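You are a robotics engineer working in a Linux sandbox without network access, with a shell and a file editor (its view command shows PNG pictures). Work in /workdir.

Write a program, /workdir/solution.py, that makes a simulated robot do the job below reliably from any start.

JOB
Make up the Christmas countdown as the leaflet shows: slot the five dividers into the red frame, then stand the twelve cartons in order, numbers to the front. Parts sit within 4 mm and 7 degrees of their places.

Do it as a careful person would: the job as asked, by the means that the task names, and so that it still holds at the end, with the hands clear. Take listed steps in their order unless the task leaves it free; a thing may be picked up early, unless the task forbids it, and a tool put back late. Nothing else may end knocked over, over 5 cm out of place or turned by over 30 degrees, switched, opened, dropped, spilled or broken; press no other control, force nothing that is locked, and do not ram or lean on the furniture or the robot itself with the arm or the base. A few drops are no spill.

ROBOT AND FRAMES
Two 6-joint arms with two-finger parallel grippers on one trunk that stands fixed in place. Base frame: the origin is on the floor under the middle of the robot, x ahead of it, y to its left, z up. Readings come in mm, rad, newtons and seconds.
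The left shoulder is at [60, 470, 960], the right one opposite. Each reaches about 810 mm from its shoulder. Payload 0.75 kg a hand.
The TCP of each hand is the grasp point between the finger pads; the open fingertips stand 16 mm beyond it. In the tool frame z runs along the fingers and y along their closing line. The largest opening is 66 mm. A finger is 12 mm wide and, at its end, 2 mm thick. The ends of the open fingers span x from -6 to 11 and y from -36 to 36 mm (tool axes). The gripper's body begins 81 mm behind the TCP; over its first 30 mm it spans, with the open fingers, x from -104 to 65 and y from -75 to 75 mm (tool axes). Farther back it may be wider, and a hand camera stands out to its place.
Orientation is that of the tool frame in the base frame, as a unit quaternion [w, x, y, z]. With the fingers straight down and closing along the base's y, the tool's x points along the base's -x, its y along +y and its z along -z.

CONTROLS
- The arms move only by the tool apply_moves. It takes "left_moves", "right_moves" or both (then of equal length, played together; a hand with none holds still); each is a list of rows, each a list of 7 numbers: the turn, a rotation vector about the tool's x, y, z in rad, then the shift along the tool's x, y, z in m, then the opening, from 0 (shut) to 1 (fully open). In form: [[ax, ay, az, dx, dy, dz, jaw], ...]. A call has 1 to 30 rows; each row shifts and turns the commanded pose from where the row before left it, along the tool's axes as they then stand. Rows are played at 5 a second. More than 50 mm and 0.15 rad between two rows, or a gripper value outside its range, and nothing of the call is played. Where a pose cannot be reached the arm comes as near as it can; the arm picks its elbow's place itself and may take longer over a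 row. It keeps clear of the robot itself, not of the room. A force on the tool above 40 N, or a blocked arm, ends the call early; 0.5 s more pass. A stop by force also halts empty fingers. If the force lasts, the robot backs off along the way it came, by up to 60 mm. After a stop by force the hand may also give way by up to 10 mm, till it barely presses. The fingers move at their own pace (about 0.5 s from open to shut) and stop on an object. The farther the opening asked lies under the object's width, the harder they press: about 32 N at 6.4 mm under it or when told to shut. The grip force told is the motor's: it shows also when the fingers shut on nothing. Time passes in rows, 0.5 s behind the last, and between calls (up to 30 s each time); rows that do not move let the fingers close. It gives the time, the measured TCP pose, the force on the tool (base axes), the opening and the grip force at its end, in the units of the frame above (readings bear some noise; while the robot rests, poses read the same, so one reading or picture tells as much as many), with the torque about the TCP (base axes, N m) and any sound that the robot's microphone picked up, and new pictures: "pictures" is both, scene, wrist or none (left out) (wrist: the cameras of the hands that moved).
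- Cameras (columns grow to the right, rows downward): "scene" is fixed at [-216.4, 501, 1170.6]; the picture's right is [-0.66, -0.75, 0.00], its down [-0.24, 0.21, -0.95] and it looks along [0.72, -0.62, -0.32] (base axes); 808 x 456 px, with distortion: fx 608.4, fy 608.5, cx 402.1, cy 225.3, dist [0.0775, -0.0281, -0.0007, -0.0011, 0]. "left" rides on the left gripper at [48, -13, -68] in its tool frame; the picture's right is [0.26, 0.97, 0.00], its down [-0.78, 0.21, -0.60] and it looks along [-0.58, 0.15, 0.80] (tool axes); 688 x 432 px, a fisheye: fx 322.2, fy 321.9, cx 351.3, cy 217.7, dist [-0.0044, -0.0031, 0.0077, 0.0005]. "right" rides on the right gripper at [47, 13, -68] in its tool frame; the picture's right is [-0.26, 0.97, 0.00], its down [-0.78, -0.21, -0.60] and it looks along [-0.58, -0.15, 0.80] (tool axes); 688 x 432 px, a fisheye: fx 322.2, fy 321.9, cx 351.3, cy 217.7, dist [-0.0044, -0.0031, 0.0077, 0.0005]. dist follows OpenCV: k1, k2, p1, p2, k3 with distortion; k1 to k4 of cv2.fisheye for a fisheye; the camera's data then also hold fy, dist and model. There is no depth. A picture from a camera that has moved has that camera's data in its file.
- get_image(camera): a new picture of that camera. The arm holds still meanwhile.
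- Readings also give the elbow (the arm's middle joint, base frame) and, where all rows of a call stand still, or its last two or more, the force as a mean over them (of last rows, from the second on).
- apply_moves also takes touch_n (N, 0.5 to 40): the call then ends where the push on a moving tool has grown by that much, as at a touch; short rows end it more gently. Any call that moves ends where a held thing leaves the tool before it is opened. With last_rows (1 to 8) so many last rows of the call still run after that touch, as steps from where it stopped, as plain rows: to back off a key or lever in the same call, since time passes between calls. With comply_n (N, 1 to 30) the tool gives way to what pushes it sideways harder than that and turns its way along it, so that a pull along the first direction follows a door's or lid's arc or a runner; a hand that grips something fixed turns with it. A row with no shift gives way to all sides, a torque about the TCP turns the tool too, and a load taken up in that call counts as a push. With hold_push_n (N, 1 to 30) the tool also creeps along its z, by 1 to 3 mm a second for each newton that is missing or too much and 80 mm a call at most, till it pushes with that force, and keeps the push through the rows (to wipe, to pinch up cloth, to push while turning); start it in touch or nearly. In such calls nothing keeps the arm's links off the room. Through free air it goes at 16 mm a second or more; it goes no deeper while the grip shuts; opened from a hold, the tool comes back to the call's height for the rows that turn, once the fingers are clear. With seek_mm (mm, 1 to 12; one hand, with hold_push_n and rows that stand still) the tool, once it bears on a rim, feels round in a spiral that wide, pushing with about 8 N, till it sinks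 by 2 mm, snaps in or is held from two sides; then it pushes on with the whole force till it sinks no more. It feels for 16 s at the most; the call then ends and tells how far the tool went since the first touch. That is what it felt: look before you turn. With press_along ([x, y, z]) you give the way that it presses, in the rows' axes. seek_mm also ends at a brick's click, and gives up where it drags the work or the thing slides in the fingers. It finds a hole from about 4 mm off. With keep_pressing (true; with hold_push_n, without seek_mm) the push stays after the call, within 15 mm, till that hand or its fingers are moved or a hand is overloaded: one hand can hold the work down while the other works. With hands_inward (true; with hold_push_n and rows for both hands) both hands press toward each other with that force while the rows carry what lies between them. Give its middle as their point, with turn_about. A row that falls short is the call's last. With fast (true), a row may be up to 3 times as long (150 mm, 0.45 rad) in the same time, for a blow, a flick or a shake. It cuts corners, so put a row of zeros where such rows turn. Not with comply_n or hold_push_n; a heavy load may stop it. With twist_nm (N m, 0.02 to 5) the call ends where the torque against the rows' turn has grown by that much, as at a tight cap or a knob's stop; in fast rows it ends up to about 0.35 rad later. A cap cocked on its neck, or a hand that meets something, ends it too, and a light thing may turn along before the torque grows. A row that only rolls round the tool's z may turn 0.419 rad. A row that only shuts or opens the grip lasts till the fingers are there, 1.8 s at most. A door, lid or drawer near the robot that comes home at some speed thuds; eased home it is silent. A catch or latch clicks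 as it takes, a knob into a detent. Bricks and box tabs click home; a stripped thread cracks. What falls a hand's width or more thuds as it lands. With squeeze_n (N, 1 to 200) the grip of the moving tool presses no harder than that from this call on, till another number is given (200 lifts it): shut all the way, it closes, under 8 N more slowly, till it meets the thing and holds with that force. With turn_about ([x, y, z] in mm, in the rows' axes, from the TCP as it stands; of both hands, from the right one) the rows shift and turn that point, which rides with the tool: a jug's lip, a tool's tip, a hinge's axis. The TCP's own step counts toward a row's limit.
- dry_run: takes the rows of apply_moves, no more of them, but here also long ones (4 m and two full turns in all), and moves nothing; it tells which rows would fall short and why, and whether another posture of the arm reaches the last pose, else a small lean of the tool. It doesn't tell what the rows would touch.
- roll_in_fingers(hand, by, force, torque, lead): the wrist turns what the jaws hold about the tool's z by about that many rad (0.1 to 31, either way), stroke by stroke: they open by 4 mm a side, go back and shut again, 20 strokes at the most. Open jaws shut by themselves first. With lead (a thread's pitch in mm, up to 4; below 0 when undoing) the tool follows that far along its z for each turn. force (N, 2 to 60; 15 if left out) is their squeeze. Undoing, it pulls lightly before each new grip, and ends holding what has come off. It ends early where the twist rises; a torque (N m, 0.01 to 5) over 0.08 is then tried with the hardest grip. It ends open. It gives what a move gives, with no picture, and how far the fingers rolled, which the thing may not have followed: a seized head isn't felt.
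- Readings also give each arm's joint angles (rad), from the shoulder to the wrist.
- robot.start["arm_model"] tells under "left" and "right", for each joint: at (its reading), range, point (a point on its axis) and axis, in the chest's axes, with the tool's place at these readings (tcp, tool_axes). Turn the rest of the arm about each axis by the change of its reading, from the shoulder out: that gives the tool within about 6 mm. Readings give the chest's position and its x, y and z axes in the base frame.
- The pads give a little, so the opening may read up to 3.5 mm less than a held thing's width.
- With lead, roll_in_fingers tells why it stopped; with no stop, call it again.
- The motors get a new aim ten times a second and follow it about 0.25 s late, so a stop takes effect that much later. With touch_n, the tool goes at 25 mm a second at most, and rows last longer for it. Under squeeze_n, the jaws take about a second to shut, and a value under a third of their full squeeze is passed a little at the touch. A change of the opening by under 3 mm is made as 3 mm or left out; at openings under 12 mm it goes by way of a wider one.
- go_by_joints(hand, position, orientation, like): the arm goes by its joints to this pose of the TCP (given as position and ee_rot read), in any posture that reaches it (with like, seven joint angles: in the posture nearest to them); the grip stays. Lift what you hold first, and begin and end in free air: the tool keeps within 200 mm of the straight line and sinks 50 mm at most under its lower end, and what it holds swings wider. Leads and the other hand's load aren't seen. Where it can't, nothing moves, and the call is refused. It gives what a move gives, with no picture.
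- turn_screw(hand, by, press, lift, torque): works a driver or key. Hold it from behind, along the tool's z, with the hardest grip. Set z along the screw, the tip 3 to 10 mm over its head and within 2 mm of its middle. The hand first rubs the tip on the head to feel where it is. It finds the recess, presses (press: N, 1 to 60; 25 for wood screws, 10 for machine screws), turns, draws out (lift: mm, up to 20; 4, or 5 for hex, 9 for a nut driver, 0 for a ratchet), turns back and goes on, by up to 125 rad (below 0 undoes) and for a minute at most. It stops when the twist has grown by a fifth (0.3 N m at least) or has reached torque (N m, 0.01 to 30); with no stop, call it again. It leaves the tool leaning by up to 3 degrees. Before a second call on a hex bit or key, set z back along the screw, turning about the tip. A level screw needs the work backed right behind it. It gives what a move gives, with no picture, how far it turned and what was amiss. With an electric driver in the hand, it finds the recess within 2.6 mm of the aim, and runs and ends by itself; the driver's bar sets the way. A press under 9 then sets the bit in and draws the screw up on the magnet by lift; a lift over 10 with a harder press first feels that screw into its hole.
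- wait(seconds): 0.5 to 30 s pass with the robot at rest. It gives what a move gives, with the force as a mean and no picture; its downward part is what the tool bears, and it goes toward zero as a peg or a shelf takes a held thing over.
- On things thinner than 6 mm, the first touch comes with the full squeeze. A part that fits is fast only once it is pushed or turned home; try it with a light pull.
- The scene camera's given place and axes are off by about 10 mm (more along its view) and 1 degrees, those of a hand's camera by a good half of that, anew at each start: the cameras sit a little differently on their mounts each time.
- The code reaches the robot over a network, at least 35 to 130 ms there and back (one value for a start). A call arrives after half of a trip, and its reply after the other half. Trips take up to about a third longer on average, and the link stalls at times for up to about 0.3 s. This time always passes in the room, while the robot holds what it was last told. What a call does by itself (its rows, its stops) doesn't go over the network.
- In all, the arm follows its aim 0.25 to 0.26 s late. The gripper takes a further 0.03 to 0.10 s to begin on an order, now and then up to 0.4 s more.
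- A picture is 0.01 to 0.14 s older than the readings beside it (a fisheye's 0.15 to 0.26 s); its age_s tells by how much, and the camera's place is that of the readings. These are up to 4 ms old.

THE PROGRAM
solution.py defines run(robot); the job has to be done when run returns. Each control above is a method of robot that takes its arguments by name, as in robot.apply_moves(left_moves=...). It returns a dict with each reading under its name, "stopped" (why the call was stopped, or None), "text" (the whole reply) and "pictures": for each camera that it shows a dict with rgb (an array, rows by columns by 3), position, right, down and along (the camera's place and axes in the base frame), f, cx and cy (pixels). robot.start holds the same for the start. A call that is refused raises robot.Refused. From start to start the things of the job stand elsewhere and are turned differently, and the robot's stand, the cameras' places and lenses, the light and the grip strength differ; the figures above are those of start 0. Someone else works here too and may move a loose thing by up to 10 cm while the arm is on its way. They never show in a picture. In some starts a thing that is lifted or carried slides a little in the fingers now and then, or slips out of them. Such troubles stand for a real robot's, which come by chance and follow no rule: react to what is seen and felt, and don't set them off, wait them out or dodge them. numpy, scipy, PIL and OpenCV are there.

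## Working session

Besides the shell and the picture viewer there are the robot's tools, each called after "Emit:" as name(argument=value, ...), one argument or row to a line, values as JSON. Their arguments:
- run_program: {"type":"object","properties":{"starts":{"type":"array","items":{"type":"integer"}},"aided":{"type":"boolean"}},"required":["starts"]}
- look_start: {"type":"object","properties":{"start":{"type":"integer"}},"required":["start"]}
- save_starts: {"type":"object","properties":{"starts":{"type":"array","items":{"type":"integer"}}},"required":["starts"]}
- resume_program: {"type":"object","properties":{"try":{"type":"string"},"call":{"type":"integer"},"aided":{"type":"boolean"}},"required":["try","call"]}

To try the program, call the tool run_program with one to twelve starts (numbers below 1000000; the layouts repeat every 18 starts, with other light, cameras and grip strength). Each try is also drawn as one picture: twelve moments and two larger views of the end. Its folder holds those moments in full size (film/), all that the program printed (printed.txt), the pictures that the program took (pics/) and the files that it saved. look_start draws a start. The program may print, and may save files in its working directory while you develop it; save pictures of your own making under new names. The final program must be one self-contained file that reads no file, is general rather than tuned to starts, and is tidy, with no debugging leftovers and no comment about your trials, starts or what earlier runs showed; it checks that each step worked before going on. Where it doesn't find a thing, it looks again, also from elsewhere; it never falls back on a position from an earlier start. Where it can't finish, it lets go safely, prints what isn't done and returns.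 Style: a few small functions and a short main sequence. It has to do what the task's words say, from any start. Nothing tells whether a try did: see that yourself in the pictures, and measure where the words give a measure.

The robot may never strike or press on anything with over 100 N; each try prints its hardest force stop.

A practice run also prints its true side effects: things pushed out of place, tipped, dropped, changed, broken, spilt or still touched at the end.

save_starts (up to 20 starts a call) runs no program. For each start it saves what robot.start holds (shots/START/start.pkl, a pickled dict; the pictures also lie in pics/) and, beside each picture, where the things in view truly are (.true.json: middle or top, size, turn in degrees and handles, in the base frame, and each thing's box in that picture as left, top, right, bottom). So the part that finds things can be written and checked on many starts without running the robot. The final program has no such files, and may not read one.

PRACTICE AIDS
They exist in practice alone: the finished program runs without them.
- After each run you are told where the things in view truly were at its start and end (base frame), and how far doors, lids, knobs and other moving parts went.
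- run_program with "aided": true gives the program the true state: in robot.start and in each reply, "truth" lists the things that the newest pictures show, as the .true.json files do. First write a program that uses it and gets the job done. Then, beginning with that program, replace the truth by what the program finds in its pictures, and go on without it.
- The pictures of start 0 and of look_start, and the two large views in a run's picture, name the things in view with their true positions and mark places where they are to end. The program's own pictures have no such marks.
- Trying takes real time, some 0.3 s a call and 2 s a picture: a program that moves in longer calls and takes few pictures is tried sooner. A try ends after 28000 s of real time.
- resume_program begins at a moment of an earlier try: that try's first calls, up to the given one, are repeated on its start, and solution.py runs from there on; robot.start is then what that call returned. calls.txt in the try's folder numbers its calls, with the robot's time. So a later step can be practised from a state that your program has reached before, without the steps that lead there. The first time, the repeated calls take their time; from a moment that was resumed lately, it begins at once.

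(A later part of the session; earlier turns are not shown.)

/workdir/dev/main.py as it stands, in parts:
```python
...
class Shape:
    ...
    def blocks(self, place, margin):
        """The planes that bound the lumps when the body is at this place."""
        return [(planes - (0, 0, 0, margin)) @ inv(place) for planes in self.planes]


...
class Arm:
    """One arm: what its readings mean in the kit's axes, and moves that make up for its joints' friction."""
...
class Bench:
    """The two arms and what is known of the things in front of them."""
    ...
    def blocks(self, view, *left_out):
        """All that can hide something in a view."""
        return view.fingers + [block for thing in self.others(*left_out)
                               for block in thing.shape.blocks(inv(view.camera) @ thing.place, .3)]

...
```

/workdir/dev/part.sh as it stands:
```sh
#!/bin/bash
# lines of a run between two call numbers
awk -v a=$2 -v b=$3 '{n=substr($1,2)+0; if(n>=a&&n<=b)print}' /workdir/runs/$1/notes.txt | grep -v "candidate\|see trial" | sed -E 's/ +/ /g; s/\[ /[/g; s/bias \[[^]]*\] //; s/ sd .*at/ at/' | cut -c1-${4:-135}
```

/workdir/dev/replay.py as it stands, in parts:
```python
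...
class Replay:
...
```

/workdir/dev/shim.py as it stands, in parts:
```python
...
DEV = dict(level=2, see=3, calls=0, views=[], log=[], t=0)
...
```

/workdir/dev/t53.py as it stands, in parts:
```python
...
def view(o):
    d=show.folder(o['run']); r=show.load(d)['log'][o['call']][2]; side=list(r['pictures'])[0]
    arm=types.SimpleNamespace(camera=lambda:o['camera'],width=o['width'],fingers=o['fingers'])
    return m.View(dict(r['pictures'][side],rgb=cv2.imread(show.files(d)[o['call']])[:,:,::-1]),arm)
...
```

```bash
cd /workdir/dev; bash part.sh 023_start411 260 600 200 | grep -v ease | grep -v "frame right" | head -120
```

```text
[262 412] in hand 0.50 [-0.2 0. -0.3 -0. 0.4 -0.1] 0.49 [-2.7 -0.1 0.1 0.1 -0.1 0.9] shift 5.7
[271 421] in hand 0.44 [-0. 0.1 -0.2 0. 0.6 0.1] 0.45 [-0.8 0.2 -0.1 0.1 0.8 0.9] shift 2.2
[271 421] BLOCKED dip 0.0 end 4.0 foot 11.3 [0.34 0.44 8.33] [-0.56 0.64 -0.83]
[274 426] in hand 0.50 [-0.1 0.1 -0.2 0. 0.5 0.1] 0.51 [-2.2 0.2 0.1 0.3 0.8 2. ] shift 5.8
[277 430] in hand 0.51 [-0.2 -0. -0.2 -0. 0.3 -0. ] 0.52 [-2.6 -0. 0.2 0.1 -0.2 1. ] shift 5.6
[287 441] in hand 0.52 [0.2 -0.1 0.4 0.1 -0.6 0.4] 0.44 [0.1 0.1 0.4 0.3 0.3 1.6] shift 1.7
[287 441] BLOCKED dip 0.0 end 4.0 foot 19.2 [0.16 -2.41 16.16] [0.16 0.19 0.78]
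[290 446] in hand 0.51 [0.3 -0.2 0.4 0.1 -0.5 0.5] 0.50 [1.1 0.1 0.3 0.3 0.8 1.6] shift 2.5
[293 450] in hand 0.53 [0.2 -0.3 0.4 0. -0.6 0.4] 0.54 [0.7 -0.1 0.3 0.1 0.2 1. ] shift 1.5
[304 461] in hand 0.43 [-0. -0.2 -0.3 0. 0.4 0.2] 0.45 [-0.8 -0.1 -0.2 0.1 0.7 1. ] shift 2.2
[304 461] BLOCKED dip 0.0 end 4.0 foot 11.2 [-1.1 1.89 8.23] [-0.59 0.22 -1. ]
[307 466] in hand 0.48 [-0.1 0. -0.2 -0. 0.4 0.2] 0.44 [-2.4 0.1 0.2 0.3 0.8 2.4] shift 6.7
[310 470] in hand 0.51 [-0.2 -0.1 -0.2 -0. 0.3 0. ] 0.52 [-2.5 -0.1 0.2 0.2 -0. 1.3] shift 5.6
[319 480] in hand 0.42 [-0.1 -0.4 -0.3 0. 0.4 0.1] 0.43 [-0.8 -0.3 -0.2 0.1 0.6 0.8] shift 2.3
[319 480] BLOCKED dip 0.0 end 4.0 foot 10.9 [-0.56 -0.45 7.92] [-0.48 0.19 -0.6 ]
[322 485] in hand 0.50 [-0.1 0. -0.3 -0. 0.5 0.1] 0.43 [-2.4 0.1 0.1 0.3 0.7 2. ] shift 6.2
[325 489] in hand 0.47 [-0.2 0. -0.3 -0.1 0.4 -0.1] 0.44 [-2.8 -0.1 0.1 0.1 -0.2 1.2] shift 6.3
[338 503] in hand 0.44 [-0. -0.2 -0.2 0.1 0.4 0.1] 0.38 [-1. -0.1 -0.1 0.2 0.6 1.1] shift 2.9
[338 503] BLOCKED dip 0.0 end 4.0 foot 11.0 [-0.03 -0.57 7.99] [-0.4 0.39 -0.65]
[339 505] TROUBLE long divider 2 does not go in
[343 512] in hand 0.33 [-0.1 0.1 -0.2 -0. 0.2 0.1] 0.37 [-3. 0. 0.2 0.3 0.1 2.1] shift 7.6
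[345 517] in hand 0.48 [-0.1 0. -0.2 -0. 0.4 0.2] 0.51 [-1.2 0.1 -0.1 0.2 0.7 1.4] shift 3.5
[348 521] in hand 0.51 [-0.2 -0.1 -0.2 -0.1 0.2 0. ] 0.51 [-1.9 -0.1 0.1 0.1 -0.1 0.9] shift 4.2
[357 531] in hand 0.45 [-0. -0.2 -0.3 0. 0.4 0.2] 0.45 [-1.1 -0.1 -0.1 0.2 0.8 1.3] shift 3.3
[357 531] BLOCKED dip 0.0 end 4.0 foot 11.3 [-0.21 -0.27 8.32] [-0.5 0.53 -0.64]
[360 536] in hand 0.50 [-0.1 0. -0.3 -0.1 0.3 0.1] 0.37 [-1.3 0.1 -0.1 0.1 -5.8 1.8] shift 7.4
[363 539] in hand 0.50 [-0.1 -0. -0.2 -0.1 0.2 -0. ] 0.43 [-2.6 -0.1 0.1 0.1 -0.2 1.3] shift 6.0
[382 560] in hand 0.45 [-0.1 0.1 -0.3 -0. 0.3 0.1] 0.45 [-1.2 0.1 -0.1 0.2 0.5 1.2] shift 3.3
[382 560] BLOCKED dip 0.0 end 4.0 foot 11.1 [0.42 -0.46 8.15] [-0.6 0.53 -0.67]
[385 565] in hand 0.47 [-0.1 -0. -0.2 -0. 0.2 0.1] 0.42 [-2.3 0.1 0.1 0.3 0.7 2.3] shift 6.3
[388 568] in hand 0.50 [-0.2 -0.1 -0.2 -0.1 0.1 -0. ] 0.44 [-2.9 -0.1 0.2 0.1 -0.3 1.5] shift 6.6
[401 582] in hand 0.42 [-0.1 -0.4 -0.2 0.1 0.4 0.1] 0.43 [-1.1 -0.4 -0. 0.2 0.4 0.9] shift 2.8
[401 582] BLOCKED dip 0.0 end 4.0 foot 11.0 [-0.22 0.24 7.98] [-0.12 0.26 -0.8 ]
[404 587] in hand 0.51 [-0.1 -0. -0.3 -0.1 0.4 0.1] 0.43 [-2.3 -0. 0. 0.1 0.2 1.5] shift 5.4
[407 590] in hand 0.51 [-0.2 -0.1 -0.2 -0. 0.2 0. ] 0.52 [-3.5 -0.1 0.2 0.2 -0.1 2. ] shift 8.2
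[419 604] in hand 0.42 [-0. -0.1 -0.2 0. 0.2 0.2] 0.35 [-1.6 -0.1 0.1 0.3 0.6 1.8] shift 4.7
[419 604] BLOCKED dip 0.0 end 4.0 foot 11.0 [-0.17 0.27 8. ] [-0.55 0.46 -0.64]
[422 609] in hand 0.47 [-0. -0. -0.2 -0.1 0.2 0.2] 0.38 [-1.6 0.1 0. 0.2 -5.9 2.2] shift 7.9
[425 612] in hand 0.48 [-0.1 -0. -0.2 -0. 0.1 0.1] 0.42 [-2.9 -0.1 0.2 0.2 -0.2 1.7] shift 6.8
[435 623] in hand 0.46 [-0. -0.4 -0.4 0. 0.3 0.2] 0.46 [-0.9 -0.4 -0.3 0.2 0.6 1.1] shift 2.6
[435 623] BLOCKED dip 0.0 end 4.0 foot 10.9 [0.66 1.22 7.92] [-0.53 0.58 -0.73]
[438 628] in hand 0.45 [-0.1 -0. -0.3 -0.1 0.3 0.3] 0.39 [-1.5 0.2 -0.1 0.2 -3.6 2.2] shift 6.0
[441 632] in hand 0.48 [-0.1 -0. -0.2 -0.1 0.1 0.1] 0.43 [-3.5 -0.1 0.3 0.1 -0.4 1.9] shift 8.1
[455 648] in hand 0.41 [-0. 0.1 -0.4 -0.1 0.2 0.3] 0.41 [-1. 0.2 -0.3 0.1 0.7 1.5] shift 3.3
[455 648] BLOCKED dip 0.0 end 4.0 foot 11.1 [-0.63 -0.53 8.12] [-0.56 -0.16 -0.81]
[458 653] in hand 0.43 [-0.1 -0. -0.2 -0.1 0.2 0.3] 0.39 [-2.7 0. 0.1 0.2 0.4 2.5] shift 7.3
[461 656] in hand 0.45 [-0.1 -0.1 -0.2 -0.1 0.1 0.1] 0.31 [-2.7 -0.1 0.1 0.1 -3.4 2. ] shift 7.6
[473 669] in hand 0.41 [-0.1 -0.1 -0.4 -0.1 0.2 0.2] 0.45 [-1.8 -0. -0.1 0.1 0.4 1.6] shift 4.7
[473 669] BLOCKED dip 0.0 end 4.0 foot 10.6 [0.23 -0.64 7.58] [-0.46 0.5 -0.9 ]
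[476 674] in hand 0.44 [-0.1 -0. -0.3 -0.1 0.2 0.1] 0.41 [-2.9 0.1 0.1 0.2 0.4 2.4] shift 7.7
[479 678] in hand 0.49 [-0.2 -0.1 -0.3 -0.1 0.1 0. ] 0.51 [-2.7 -0.1 0.1 0.1 -0.1 1.6] shift 6.4
[489 689] in hand 0.52 [0.4 -0.2 0.6 0. -1.2 0.6] 0.52 [1.4 0.1 0.5 0.1 0.3 1.5] shift 2.7
[489 689] BLOCKED dip 0.0 end 4.0 foot 17.9 [-0.78 -1.84 14.86] [0.2 0.44 0.85]
[490 691] TROUBLE long divider 2 does not go in
[494 698] in hand 0.43 [0.3 -0.3 0.7 0.1 -1.4 0.4] 0.45 [3. 0.2 0.2 0.1 0.5 0.8] shift 5.1
[496 703] in hand 0.48 [0.4 -0.4 0.5 -0. -1.1 0.7] 0.46 [1.7 0. 0.3 0.2 0.8 1.9] shift 3.5
[499 706] in hand 0.46 [0.4 -0.4 0.6 0. -1.2 0.6] 0.46 [1.2 -0.1 0.5 0.2 0.2 1.6] shift 2.5
[506 714] in hand 0.54 [0.4 -0.3 0.8 0. -1.1 0.6] 0.53 [1.5 0. 0.6 0.2 0.3 1.4] shift 2.6
[506 714] BLOCKED dip 0.0 end 4.0 foot 17.3 [-0.56 1.04 14.26] [-0.24 0.5 0.24]
[509 719] in hand 0.50 [0.4 -0.4 0.5 -0. -1. 0.7] 0.49 [1.4 0. 0.3 0.2 0.8 2.1] shift 3.2
[512 722] in hand 0.52 [0.3 -0.4 0.5 -0. -1.1 0.7] 0.52 [0.9 -0.1 0.4 0.2 0.2 1.7] shift 2.2
[529 740] in hand 0.46 [0.3 -0.5 0.4 0.1 -1.1 0.7] 0.46 [2.2 -0.2 0.1 0.2 0.9 1.7] shift 3.9
[529 740] down dip 0.0 end 4.0 foot 5.9 [0.74 2.99 2.94] [-0.08 -0.15 0.03]
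[535 751] see long divider 2 0.46 [0.18 -1.33 -0.06] [-0.2 -0.07 0. ]
[535 751] see long divider 2 0.44 [0.42 -1.14 0.04] [-0.23 -0.05 -0.21]
[535 751] RESULT long divider 2 True 0.46 0.44 [-0.2 -0.1 0. ] [0.2 -1.3 -0.1] frame [9.8 -0.3 10.1]
[535 751] plan short divider 1 right lean 35 along 40 cost 11 (5 + 6) direct 11 to [0. 42. 3.] twist 180
[537 756] see short divider 1 0.44 [-0.05 0.24 0.01] [0.93 -0.82 0.47]
[542 762] pinched 2.0 lean 34.5 along 41.3 height 18.3 lateral -0.2
[545 770] in hand 0.29 [0.1 -0.7 0.6 0.1 0.1 -0. ] 0.38 [1.2 -0.8 0.4 0. 0.2 -0.4] shift 2.5
[548 774] in hand 0.32 [0.1 -0.5 0.5 0.1 0.2 -0.1] 0.40 [1.6 -0.7 0.2 -0. 0.2 -0.6] shift 3.6
[559 787] in hand 0.32 [0.1 0. 0.1 -0.1 0.2 0.2] 0.32 [0.4 0. -0.1 -0. 0.8 0.4] shift 0.8
[559 787] down dip 0.0 end 4.0 foot 3.8 [-0.44 0.17 0.79] [0.08 -0.07 -0.19]
[565 796] see short divider 1 0.35 [0.03 -0.34 -0.16] [-0.15 -0.1 0.23]
[565 796] see short divider 1 0.41 [-0.27 0.43 -0.3 ] [-0.5 -0.26 0.42]
[565 796] RESULT short divider 1 True 0.35 0.41 [-0.2 -0.1 0.2] [0. -0.3 -0.2] frame [10. -0.1 9.7]
[565 796] plan short divider 2 right lean 42 along -8 cost 8 (2 + 6) direct 8 to [0. 0. 3.] twist 180
[567 801] see short divider 2 0.38 [0.11 0.28 -0.06] [1.37 0.24 0.68]
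[572 808] pinched 2.0 lean 41.9 along -7.2 height 20.3 lateral 0.0
[575 816] in hand 0.46 [0.2 -0.6 0.2 -0.1 -0.3 -0. ] 0.47 [0.4 -0.6 0.1 -0.2 -0.2 -0.2] shift 0.4
[578 820] in hand 0.56 [0.2 -0.6 0.3 -0. -0.3 -0.1] 0.55 [0.4 -0.7 0.2 -0.1 -0.3 -0.3] shift 0.4
[588 831] in hand 0.46 [0.3 -0.2 0.2 0.1 -0.1 0. ] 0.43 [0.9 -0.3 -0.1 -0.1 0.3 -0.3] shift 1.2
[588 831] down dip 0.0 end 4.0 foot 3.3 [-0.05 0.92 0.35] [0.08 -0.47 -0.08]
[594 841] see short divider 2 0.33 [-0.09 0.06 -0.09] [-0.15 0.03 0.23]
[594 841] see short divider 2 0.41 [-0.38 0.26 -0.14] [-0.29 0.1 0.34]
[594 841] RESULT short divider 2 True 0.33 0.41 [-0.3 0.1 0.3] [-0.4 0.3 -0.1] frame [10.2 0.2 8.1]
[594 841] plan short divider 3 right lean 15 along 0 cost 0 (0 + 0) direct 0 to [0. -42. 3.] twist 0
[597 850] see short divider 3 0.43 [-0. -0.86 -0.11] [1.23 0.41 0.33]
```

```bash
cd /workdir; cp solution.py dev/solution_023.py; sed -n 88,100p runs/023_start411/calls.txt | cut -c1-200; cat > solution.py <<'E'
import numpy as np
from PIL import Image
def run(robot):
    print(robot.start['text'][:600])
    for cam in ('scene','right'):
        r = robot.get_image(camera=cam)
        for t in r.get('truth', []):
            if 'divider' in str(t) or 'frame' in str(t): print(cam, t)
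E
cat runs/023_start411/printed.txt | tail -20 | cut -c1-300; ls runs/023_start411
```

```text
88 186.9 s apply_moves
89 187.9 s apply_moves
90 188.9 s apply_moves
91 189.9 s apply_moves
92 191.1 s apply_moves
93 192.3 s apply_moves
94 193.5 s apply_moves
95 194.3 s apply_moves
96 196.2 s apply_moves
97 198.5 s apply_moves
98 199.2 s apply_moves
99 201.2 s apply_moves
100 202.5 s apply_moves
Starting over: long divider 2 does not go in
Starting over: long divider 2 does not go in
real 2252 cpu 77 calls 1056 sim 1604.9
calls.txt
film
film.png
log.pkl
notes.txt
pics
printed.txt
solution.py
```

Emit:
resume_program(
  try="023_start411",
  call=95,
  aided=true,
)

```text
start 411: the program ran to its end; ended at 194 s after 2 calls; force stops 0; side effects: divider long0 is still touched; picture: runs/024_start411/film.png
truly, at the start (base frame, mm): long divider middle [383.0, -70.0, 759.0], turned -90.0 degrees; long divider middle [328.0, -70.0, 759.0], turned -90.0 degrees; short divider middle [393.0, 155.0, 759.0], turned -90.0 degrees; short divider middle [333.0, 155.0, 759.0], turned -90.0 degrees; short divider middle [373.0, -295.0, 759.0], turned -90.0 degrees; red favor carton middle [573.0, -370.0, 775.0], turned -85.0 degrees; cream favor carton middle [488.0, 80.0, 775.0], turned -98.0 degrees; green favor carton middle [488.0, -295.0, 775.0], turned -78.0 degrees; pink favor carton middle [573.0, 155.0, 775.0], turned -94.0 degrees; teal favor carton middle [573.0, -220.0, 775.0], turned -81.0 degrees; gold favor carton middle [488.0, 230.0, 775.0], turned -104.0 degrees; white favor carton middle [583.0, 97.0, 775.0], turned -42.0 degrees; blue favor carton middle [488.0, -370.0, 775.0], turned -98.0 degrees; orange favor carton middle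 [488.0, 155.0, 775.0], turned -78.0 degrees; purple favor carton middle [488.0, -220.0, 775.0], turned -94.0 degrees; brown favor carton middle [581.0, 242.0, 775.0], turned -49.0 degrees
truly, at the end (base frame, mm): long divider middle [537.0, -65.0, 768.0], turned -90.0 degrees; long divider middle [329.0, -70.0, 759.0], turned -90.0 degrees; short divider middle [393.0, 155.0, 759.0], turned -90.0 degrees; short divider middle [333.0, 155.0, 759.0], turned -90.0 degrees; short divider middle [374.0, -295.0, 759.0], turned -90.0 degrees; red favor carton middle [573.0, -370.0, 775.0], turned -85.0 degrees; cream favor carton middle [488.0, 80.0, 775.0], turned -98.0 degrees; green favor carton middle [488.0, -295.0, 775.0], turned -78.0 degrees; pink favor carton middle [573.0, 155.0, 775.0], turned -94.0 degrees; teal favor carton middle [573.0, -220.0, 775.0], turned -81.0 degrees; gold favor carton middle [488.0, 230.0, 775.0], turned -104.0 degrees; white favor carton middle [583.0, 97.0, 775.0], turned -42.0 degrees; blue favor carton middle [489.0, -370.0, 775.0], turned -98.0 degrees; orange favor carton middle [488.0, 155.0, 775.0], turned -78.0 degrees; purple favor carton middle [488.0, -220.0, 775.0], turned -94.0 degrees; brown favor carton middle [581.0, 242.0, 775.0], turned -49.0 degrees
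time: 194.3
left_position: [297.2, 470.1, 1029.8]
left_ee_rot: [0.0, 0.002, 1.0, -0.002]
left_wrist_force: [1.7, -0.2, -0.4]
left_mean force: [2.15, -0.37, -0.14]
left_moment: [0.07, 0.01, 0.04]
left_width: 66.0
left_grasp_force: 0.0
left_joint angles: [-0.003, -0.398, 0.0, 2.07, 0.003, 1.471, -0.009]
left_elbow: [-1.2, 470.1, 1260.0]
right_position: [538.3, -90.0, 786.7]
right_ee_rot: [0.164, -0.682, 0.691, 0.174]
right_wrist_force: [0.4, -0.5, 8.7]
right_mean force: [0.73, -0.36, 9.34]
right_moment: [-0.27, 0.23, 0.27]
right_width: 2.0
right_grasp_force: 27.1
right_joint angles: [0.539, 0.97
scene {'name': 'long divider', 'centre': [537.0, -65.0, 768.0], 'size': [180.0, 3.0, 26.0], 'yaw': -90.0, 'tilt': 5, 'foot_top_z': [748.0, 789.0]}
scene {'name': 'long divider', 'centre': [329.0, -70.0, 759.0], 'size': [180.0, 3.0, 26.0], 'yaw': -90.0, 'tilt': 0, 'foot_top_z': [746.0, 772.0]}
scene {'name': 'short divider', 'centre': [393.0, 155.0, 759.0], 'size': [138.0, 3.0, 26.0], 'yaw': -90.0, 'tilt': 0, 'foot_top_z': [746.0, 772.0]}
scene {'name': 'short divider', 'centre': [333.0, 155.0, 759.0], 'size': [138.0, 3.0, 26.0], 'yaw': -90.0, 'tilt': 0, 'foot_top_z': [746.0, 772.0]}
scene {'name': 'short divider', 'centre': [374.0, -295.0, 759.0], 'size': [138.0, 3.0, 26.0], 'yaw': -90.0, 'tilt': 0, 'foot_top_z': [746.0, 772.0]}
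right {'name': 'long divider', 'centre': [537.0, -65.0, 768.0], 'size': [180.0, 3.0, 26.0], 'yaw': -90.0, 'tilt': 5, 'foot_top_z': [748.0, 789.0]}
right {'name': 'long divider', 'centre': [329.0, -70.0, 759.0], 'size': [180.0, 3.0, 26.0], 'yaw': -90.0, 'tilt': 0, 'foot_top_z': [746.0, 772.0]}
right {'name': 'short divider', 'centre': [393.0, 155.0, 759.0], 'size': [138.0, 3.0, 26.0], 'yaw': -90.0, 'tilt': 0, 'foot_top_z': [746.0, 772.0]}
right {'name': 'short divider', 'centre': [333.0, 155.0, 759.0], 'size': [138.0, 3.0, 26.0], 'yaw': -90.0, 'tilt': 0, 'foot_top_z': [746.0, 772.0]}
right {'name': 'short divider', 'centre': [374.0, -295.0, 759.0], 'size': [138.0, 3.0, 26.0], 'yaw': -90.0, 'tilt': 0, 'foot_top_z': [746.0, 772.0]}
```

```bash
cd /workdir; cat solution.py | head; ls runs | tail -3; cat dev/t68.py; cd dev; python t68.py 022 023 2>&1 | head -80
```

```text
import numpy as np
from PIL import Image
def run(robot):
    print(robot.start['text'][:600])
    for cam in ('scene','right'):
        r = robot.get_image(camera=cam)
        for t in r.get('truth', []):
            if 'divider' in str(t) or 'frame' in str(t): print(cam, t)
023_start410
023_start411
024_start411
import glob,re,numpy as np,sys
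for f in sorted(sum((glob.glob(f'/workdir/runs/{a}_*/notes.txt') for a in sys.argv[1:]),[])):
    n=f.split('/')[3][1:].replace('start',''); L=open(f).read().splitlines(); name=''; out=[]
    for i,l in enumerate(L):
        if m:=re.search(r'plan (\w+ \w+ ?\d?).*lean (-?\d+)',l): name=m[1]+' lean '+m[2]
        if m:=re.search(r'height ([\d.]+)',l): h=m[1]
        if 'SLID' in l:
            m=re.search(r'in hand ([\d.]+) \[.*?\] ([\d.]+) \[(.*?)\]',L[i-1]); g=np.array(m[3].split(),float)
            if np.linalg.norm(g[3:])>2.5 or abs(g[0])>4: print(n,l.split()[0],name,'h',h,m[1],m[2],g)
22_301 [120 long divider 2 lean 15 h 17.1 0.37 0.43 [ 2.5  0.8 -0.8  0.3  2.6  2.7]
22_302 [224 short divider 3 lean 25 h 17.8 0.40 0.47 [-1.4  0.1 -0.2  0.1  1.5  3.5]
22_302 [388 carton 5  lean 54 h 51.6 0.35 0.66 [-5.4  0.2 -0.3 -0.1 -2.7  0.9]
22_303 [81 long divider 1 lean 25 h 17.0 0.45 0.55 [ 4.3  1.  -0.5  0.5  2.4 -0.2]
22_303 [154 long divider 2 lean 15 h 16.5 0.44 0.49 [ 2.5  1.1 -0.8  0.4  1.6  2.1]
22_304 [537 carton 8  lean 25 h 48.2 0.34 0.52 [-1.9 -0.1 -0.3 -0.1 -0.  -3.5]
22_306 [474 carton 7  lean 54 h 50.2 0.53 0.59 [ 3.1  0.7 -2.5 -0.5 -3.9 -2.1]
22_306 [491 carton 7  lean 54 h 50.2 0.34 0.47 [16.9  1.1  1.1 -0.1  1.8 -2.1]
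22_306 [507 carton 8  lean 25 h 52.1 0.27 0.61 [-3.6  0.4 -0.7 -0.  -1.  -6.4]
22_306 [553 carton 9  lean 35 h 50.4 0.52 0.57 [ 0.2 -0.3  0.2  0.  -0.3 -2.6]
22_307 [545 carton 11  lean 35 h 51.0 0.42 0.47 [-0.8 -1.2  0.8 -0.3  2.3  1.8]
22_308 [92 long divider 1 lean 15 h 14.3 0.40 0.46 [ 1.8  0.6 -0.4  0.3  3.1  2.7]
22_308 [321 carton 4  lean 15 h 48.5 0.61 0.67 [ 0.5 -0.5  0.2 -0.  -0.2 -3.3]
22_308 [513 carton 10  lean 15 h 48.6 0.37 0.52 [ 0.1  0.1 -0.3 -0.  -0.4 -4.6]
22_308 [541 carton 11  lean 35 h 50.8 0.24 0.55 [ 0.  -0.4  0.2  0.1 -0.3 -5.2]
22_310 [390 carton 5  lean 48 h 51.0 0.29 0.50 [-6.5  0.5  0.6  0.1 -1.4  0.8]
22_310 [417 carton 6  lean 15 h 47.9 0.41 0.46 [ 0.2  0.2  0.1  0.3 -1.1 -2.4]
22_311 [120 long divider 2 lean 15 h 16.0 0.39 0.44 [ 0.8  8.6 -0.3 -1.2  1.7  2.5]
23_400 [129 long divider 2 lean 15 h 16.6 0.29 0.35 [ -2.   -0.7   0.1  -0.1 -17.9   5.1]
23_400 [185 long divider 2 lean 15 h 16.6 0.26 0.35 [ 6.6  0.4  0.5  0.1 15.3 -0.6]
23_400 [204 long divider 2 lean 15 h 16.6 0.24 0.32 [ 1.5 -0.1 -0.4 -0.1 18.8  1.9]
23_401 [412 carton 7  lean 42 h 51.7 0.33 0.65 [ 2.1 -0.2  0.1 -0.  -0.3 -4.5]
23_402 [396 carton 5  lean 42 h 49.9 0.30 0.64 [-6.7  0.9 -0.2 -0.1 -3.4  1.3]
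23_402 [418 carton 5  lean 15 h 48.5 0.38 0.57 [ 0.1  0.  -0.1 -0.1  0.  -4.5]
23_402 [549 carton 9  lean 15 h 48.3 0.49 0.57 [ 0.5 -0.2 -0.2 -0.1 -0.5 -3.4]
23_404 [120 long divider 2 lean 25 h 18.0 0.37 0.41 [ 1.6  0.5 -0.6  0.3  3.   2.8]
23_404 [465 carton 7  lean 42 h 52.1 0.26 0.31 [-3.9  0.7 -1.1 -0.6  3.4 -1.2]
23_409 [77 long divider 1 lean 15 h 17.1 0.45 0.54 [ 2.7  1.  -0.9  0.5  2.4  2.7]
23_409 [178 long divider 2 lean 15 h 16.8 0.41 0.47 [ 2.4  0.8 -0.9  0.5  2.6  3. ]
23_411 [79 long divider 1 lean 25 h 17.3 0.38 0.45 [ 1.3  1.  -0.7  0.5  3.2  3.1]
23_411 [210 long divider 2 lean 15 h 16.5 0.41 0.48 [ 2.5  1.3 -0.8  0.5  2.7  2.9]
```

Emit:
resume_program(
  try="023_start411",
  call=82,
  aided=true,
)

```text
start 411: the program ran to its end; ended at 181 s after 2 calls; force stops 0; side effects: divider long0 is still touched; picture: runs/025_start411/film.png
truly, at the start (base frame, mm): long divider middle [383.0, -70.0, 759.0], turned -90.0 degrees; long divider middle [328.0, -70.0, 759.0], turned -90.0 degrees; short divider middle [393.0, 155.0, 759.0], turned -90.0 degrees; short divider middle [333.0, 155.0, 759.0], turned -90.0 degrees; short divider middle [373.0, -295.0, 759.0], turned -90.0 degrees; red favor carton middle [573.0, -370.0, 775.0], turned -85.0 degrees; cream favor carton middle [488.0, 80.0, 775.0], turned -98.0 degrees; green favor carton middle [488.0, -295.0, 775.0], turned -78.0 degrees; pink favor carton middle [573.0, 155.0, 775.0], turned -94.0 degrees; teal favor carton middle [573.0, -220.0, 775.0], turned -81.0 degrees; gold favor carton middle [488.0, 230.0, 775.0], turned -104.0 degrees; white favor carton middle [583.0, 97.0, 775.0], turned -42.0 degrees; blue favor carton middle [488.0, -370.0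, 775.0], turned -98.0 degrees; orange favor carton middle [488.0, 155.0, 775.0], turned -78.0 degrees; purple favor carton middle [488.0, -220.0, 775.0], turned -94.0 degrees; brown favor carton middle [581.0, 242.0, 775.0], turned -49.0 degrees
truly, at the end (base frame, mm): long divider middle [538.0, -65.0, 800.0], turned -90.0 degrees; long divider middle [329.0, -70.0, 759.0], turned -90.0 degrees; short divider middle [393.0, 155.0, 759.0], turned -90.0 degrees; short divider middle [333.0, 155.0, 759.0], turned -90.0 degrees; short divider middle [374.0, -295.0, 759.0], turned -90.0 degrees; red favor carton middle [573.0, -370.0, 775.0], turned -85.0 degrees; cream favor carton middle [488.0, 80.0, 775.0], turned -98.0 degrees; green favor carton middle [488.0, -295.0, 775.0], turned -78.0 degrees; pink favor carton middle [573.0, 155.0, 775.0], turned -94.0 degrees; teal favor carton middle [573.0, -220.0, 775.0], turned -81.0 degrees; gold favor carton middle [488.0, 230.0, 775.0], turned -104.0 degrees; white favor carton middle [583.0, 97.0, 775.0], turned -42.0 degrees; blue favor carton middle [488.0, -370.0, 775.0], turned -98.0 degrees; orange favor carton middle [488.0, 155.0, 775.0], turned -78.0 degrees; purple favor carton middle [488.0, -220.0, 775.0], turned -94.0 degrees; brown favor carton middle [581.0, 242.0, 775.0], turned -49.0 degrees
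time: 180.4
left_position: [297.5, 470.1, 1029.6]
left_ee_rot: [-0.001, 0.003, 1.0, -0.002]
left_wrist_force: [2.9, -0.3, -0.1]
left_mean force: [3.44, -0.46, 0.19]
left_moment: [0.08, 0.02, 0.04]
left_width: 66.0
left_grasp_force: 0.0
left_joint angles: [-0.003, -0.396, 0.0, 2.07, 0.003, 1.471, -0.009]
left_elbow: [-1.2, 470.1, 1260.0]
right_position: [538.9, -90.3, 819.7]
right_ee_rot: [0.167, -0.684, 0.689, 0.17]
right_wrist_force: [2.6, 1.7, 2.8]
right_mean force: [3.03, 1.9, 3.52]
right_moment: [-0.2, 0.21, 0.18]
right_width: 2.0
right_grasp_force: 27.1
right_joint angles: [0.539, 0.922, 
scene {'name': 'long divider', 'centre': [538.0, -65.0, 800.0], 'size': [180.0, 3.0, 26.0], 'yaw': -90.0, 'tilt': 2, 'foot_top_z': [785.0, 816.0]}
scene {'name': 'long divider', 'centre': [329.0, -70.0, 759.0], 'size': [180.0, 3.0, 26.0], 'yaw': -90.0, 'tilt': 0, 'foot_top_z': [746.0, 772.0]}
scene {'name': 'short divider', 'centre': [393.0, 155.0, 759.0], 'size': [138.0, 3.0, 26.0], 'yaw': -90.0, 'tilt': 0, 'foot_top_z': [746.0, 772.0]}
scene {'name': 'short divider', 'centre': [333.0, 155.0, 759.0], 'size': [138.0, 3.0, 26.0], 'yaw': -90.0, 'tilt': 0, 'foot_top_z': [746.0, 772.0]}
scene {'name': 'short divider', 'centre': [374.0, -295.0, 759.0], 'size': [138.0, 3.0, 26.0], 'yaw': -90.0, 'tilt': 0, 'foot_top_z': [746.0, 772.0]}
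right {'name': 'long divider', 'centre': [538.0, -65.0, 800.0], 'size': [180.0, 3.0, 26.0], 'yaw': -90.0, 'tilt': 2, 'foot_top_z': [785.0, 816.0]}
right {'name': 'long divider', 'centre': [329.0, -70.0, 759.0], 'size': [180.0, 3.0, 26.0], 'yaw': -90.0, 'tilt': 0, 'foot_top_z': [746.0, 772.0]}
right {'name': 'short divider', 'centre': [393.0, 155.0, 759.0], 'size': [138.0, 3.0, 26.0], 'yaw': -90.0, 'tilt': 0, 'foot_top_z': [746.0, 772.0]}
right {'name': 'short divider', 'centre': [333.0, 155.0, 759.0], 'size': [138.0, 3.0, 26.0], 'yaw': -90.0, 'tilt': 0, 'foot_top_z': [746.0, 772.0]}
right {'name': 'short divider', 'centre': [374.0, -295.0, 759.0], 'size': [138.0, 3.0, 26.0], 'yaw': -90.0, 'tilt': 0, 'foot_top_z': [746.0, 772.0]}
```

```bash
cd /workdir; cp dev/solution_023.py solution.py; cd dev; cat replay.py; cat t53.py; cat t52.py; ls sv | head; du -sh sv; df -h /workdir | tail -1
```

```text
import sys,glob,cv2,numpy as np,pickle,importlib.util
import show
class Replay:
    Refused=Exception
    def __init__(s,n,exact=False):
        s.dir=show.folder(n); s.log=show.load(s.dir)['log']; s.i=0; s.start=dict(s.log[0][2]); s.exact=exact
        s.start['pictures']={k:dict(p,rgb=cv2.imread(f'{s.dir}/pics/000_{k}.png')[:,:,::-1]) for k,p in s.start['pictures'].items()}
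    def get(s):
        r=dict(s.log[s.i][2])
        if r.get('pictures'): r['pictures']={k:dict(p,rgb=cv2.imread(show.files(s.dir)[s.i])[:,:,::-1]) for k,p in r['pictures'].items()}
        return r
    def go_by_joints(s,**k): s.i+=1; return s.get()
    def apply_moves(s,**k):
        if s.exact: s.i+=1; return s.get()
        if k.get('pictures'):
            s.i+=1
            while not s.log[s.i][2].get('pictures'): s.i+=1
            s.mod.DEV['calls']=s.i-1
            return s.get()
        return s.log[max(s.i,2)][2]
def module():
    spec=importlib.util.spec_from_file_location('sol','/workdir/solution.py');m=importlib.util.module_from_spec(spec);spec.loader.exec_module(m);m.DEV['replay']=True;return m
if __name__=='__main__':
    m=module();m.DEV['level']=1;r=Replay(sys.argv[1],'exact' in sys.argv);r.mod=m;m.run(r)
    calls=[int(a) for a in sys.argv[2:] if a.isdigit()]
    if calls:
        V={v['call']:v for v in m.DEV['views']}
        show.mont([show.overlay(r.dir,V[c],1.35) for c in calls],'/workdir/dev/a.png',2,1,False)
import replay,show,sys,pickle,numpy as np,cv2,collections,types,glob,functools,itertools
m=replay.module(); m.DEV['level']=0; m.robot_frame=lambda *a:0
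def view(o):
    d=show.folder(o['run']); r=show.load(d)['log'][o['call']][2]; side=list(r['pictures'])[0]
    arm=types.SimpleNamespace(camera=lambda:o['camera'],width=o['width'],fingers=o['fingers'])
    return m.View(dict(r['pictures'][side],rgb=cv2.imread(show.files(d)[o['call']])[:,:,::-1]),arm)
def surveys():
    return [s for f in sorted(glob.glob('sv/*.pkl')) for s in pickle.load(open(f,'rb'))[0]]
def bench(s):
    b=m.Bench.__new__(m.Bench); A=m.Arm; m.Arm=lambda *a:None
    try: b.__init__(None)
    finally: m.Arm=A
    b.frame.place=s['frame']
    for p in b.parts:
        for n,pl in s['seated']:
            if n==p.name: b.settle(p,b.frame.place@p.slot)
    return b
def shape_of(name): return m.CARTON if 'carton' in name else m.LONG if 'long' in name else m.SHORT
import replay,show,sys,pickle,numpy as np,t30,glob,io,contextlib
from multiprocessing import Pool
def job(n):
    m=t30.own(n); m.DEV['level']=0; r=replay.Replay(n,True); r.mod=m; out=[]; find=m.Bench.find; frames=[]; cal=m.Arm.calibrate; take=m.Bench.take; taken=[]
    def f(self,wanted,views,edges_at):
        if not out or out[-1]['call']!=m.DEV['calls']:
            out.append(dict(run=n,call=m.DEV['calls'],views=[dict(run=n,call=v.call,camera=v.camera,fingers=v.arm.fingers,width=v.width) for v in views],frame=self.frame.place,seated=[(p.name,p.place) for p in self.parts if p.seated],fixed=[(t.name,t.place) for t in self.fixed]))
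        return find(self,wanted,views,edges_at)
    def t(self,thing,arm,grasp):
        take(self,thing,arm,grasp); taken.append((m.DEV['calls'],thing.name,thing.place))
    def c(self,view,frame,blocks):
        before=np.linalg.inv(view.camera)@frame.place
        cal(self,view,frame,blocks); p=np.linalg.inv(view.camera)@frame.place
        b=B[0]
        frames.append(dict(run=n,call=m.DEV['calls'],camera=view.camera,fingers=self.fingers,width=view.width,place=p,before=before,blocks=blocks,shows=view.shows_frame,seated=[k for k,q in enumerate(b.parts) if q.seated],held=b.held and b.held.name,edges=len(m.visible_edges(view,frame.shape,p,blocks)[0])))
    B=[]; init=m.Bench.__init__
    def i(self,robot): B.append(self); init(self,robot)
    m.Bench.__init__=i; m.Bench.find=f; m.Bench.take=t; m.Arm.calibrate=c
    with contextlib.redirect_stdout(io.StringIO()): m.run(r)
    for o in out: o['taken']=taken
    pickle.dump((out,frames),open(f'sv/{n}.pkl','wb')); print(n,len(out),len(frames),flush=True)
import os
with Pool(2) as p: p.map(job,[n for n in sys.argv[1:] if not os.path.exists(f'sv/{n}.pkl')],1)
20_102.pkl
20_103.pkl
20_104.pkl
20_105.pkl
20_106.pkl
20_109.pkl
20_110.pkl
20_111.pkl
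20_116.pkl
20_118.pkl
30M	sv
/dev/vda        252G  6.4G   75G   8% /
```

```bash
cd /workdir/dev; mkdir -p hv; cat > t70.py <<'E'
import replay,show,sys,pickle,numpy as np,t30,io,contextlib,os
from multiprocessing import Pool
def job(n):
    m=t30.own(n); m.DEV['level']=0; r=replay.Replay(n,True); r.mod=m; out=[]; st={}; fing=[]
    pick=m.Bench.pick; held=m.Bench.see_held; ff=m.Arm.find_fingers
    def p(s,t,h): pick(s,t,h); st['prior']=s.in_hand.copy(); st['n']=0; st['pinch']=h.pinch; st['k']=m.DEV['calls']
    def sh(s,view,arm):
        st['n']+=1
        o=dict(run=n,call=m.DEV['calls'],n=st['n'],k=st['k'],name=s.held.name,prior=st['prior'],pinch=st['pinch'],fingers=arm.fingers,blocks=s.blocks(view,s.held),camera=view.camera,width=view.width,side=arm.side)
        held(s,view,arm); o['got']=s.in_hand; out.append(o)
    def f(self,views):
        q=ff(self,views)
        if len(views)>1: fing.append(dict(run=n,side=self.side,fingers=self.fingers,views=[dict(run=n,call=v.call,camera=v.camera,fingers=self.fingers,width=v.width) for v in views]))
        return q
    m.Bench.pick=p; m.Bench.see_held=sh; m.Arm.find_fingers=f
    with contextlib.redirect_stdout(io.StringIO()): m.run(r)
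    pickle.dump((out,fing),open(f'hv/{n}.pkl','wb')); print(n,len(out),flush=True)
with Pool(2) as p: p.map(job,[n for n in sys.argv[1:] if not os.path.exists(f'hv/{n}.pkl')],1)
E
OMP_NUM_THREADS=1 timeout 570 python t70.py 23_411 23_409 23_404 23_400 22_301 22_303 22_308 22_311 22_302 23_401 2>&1 | tail
```

```text
23_409 63
23_411 128
23_404 60
23_400 75
22_301 54
22_303 57
22_308 54
22_311 54
22_302 57
23_401 54
```

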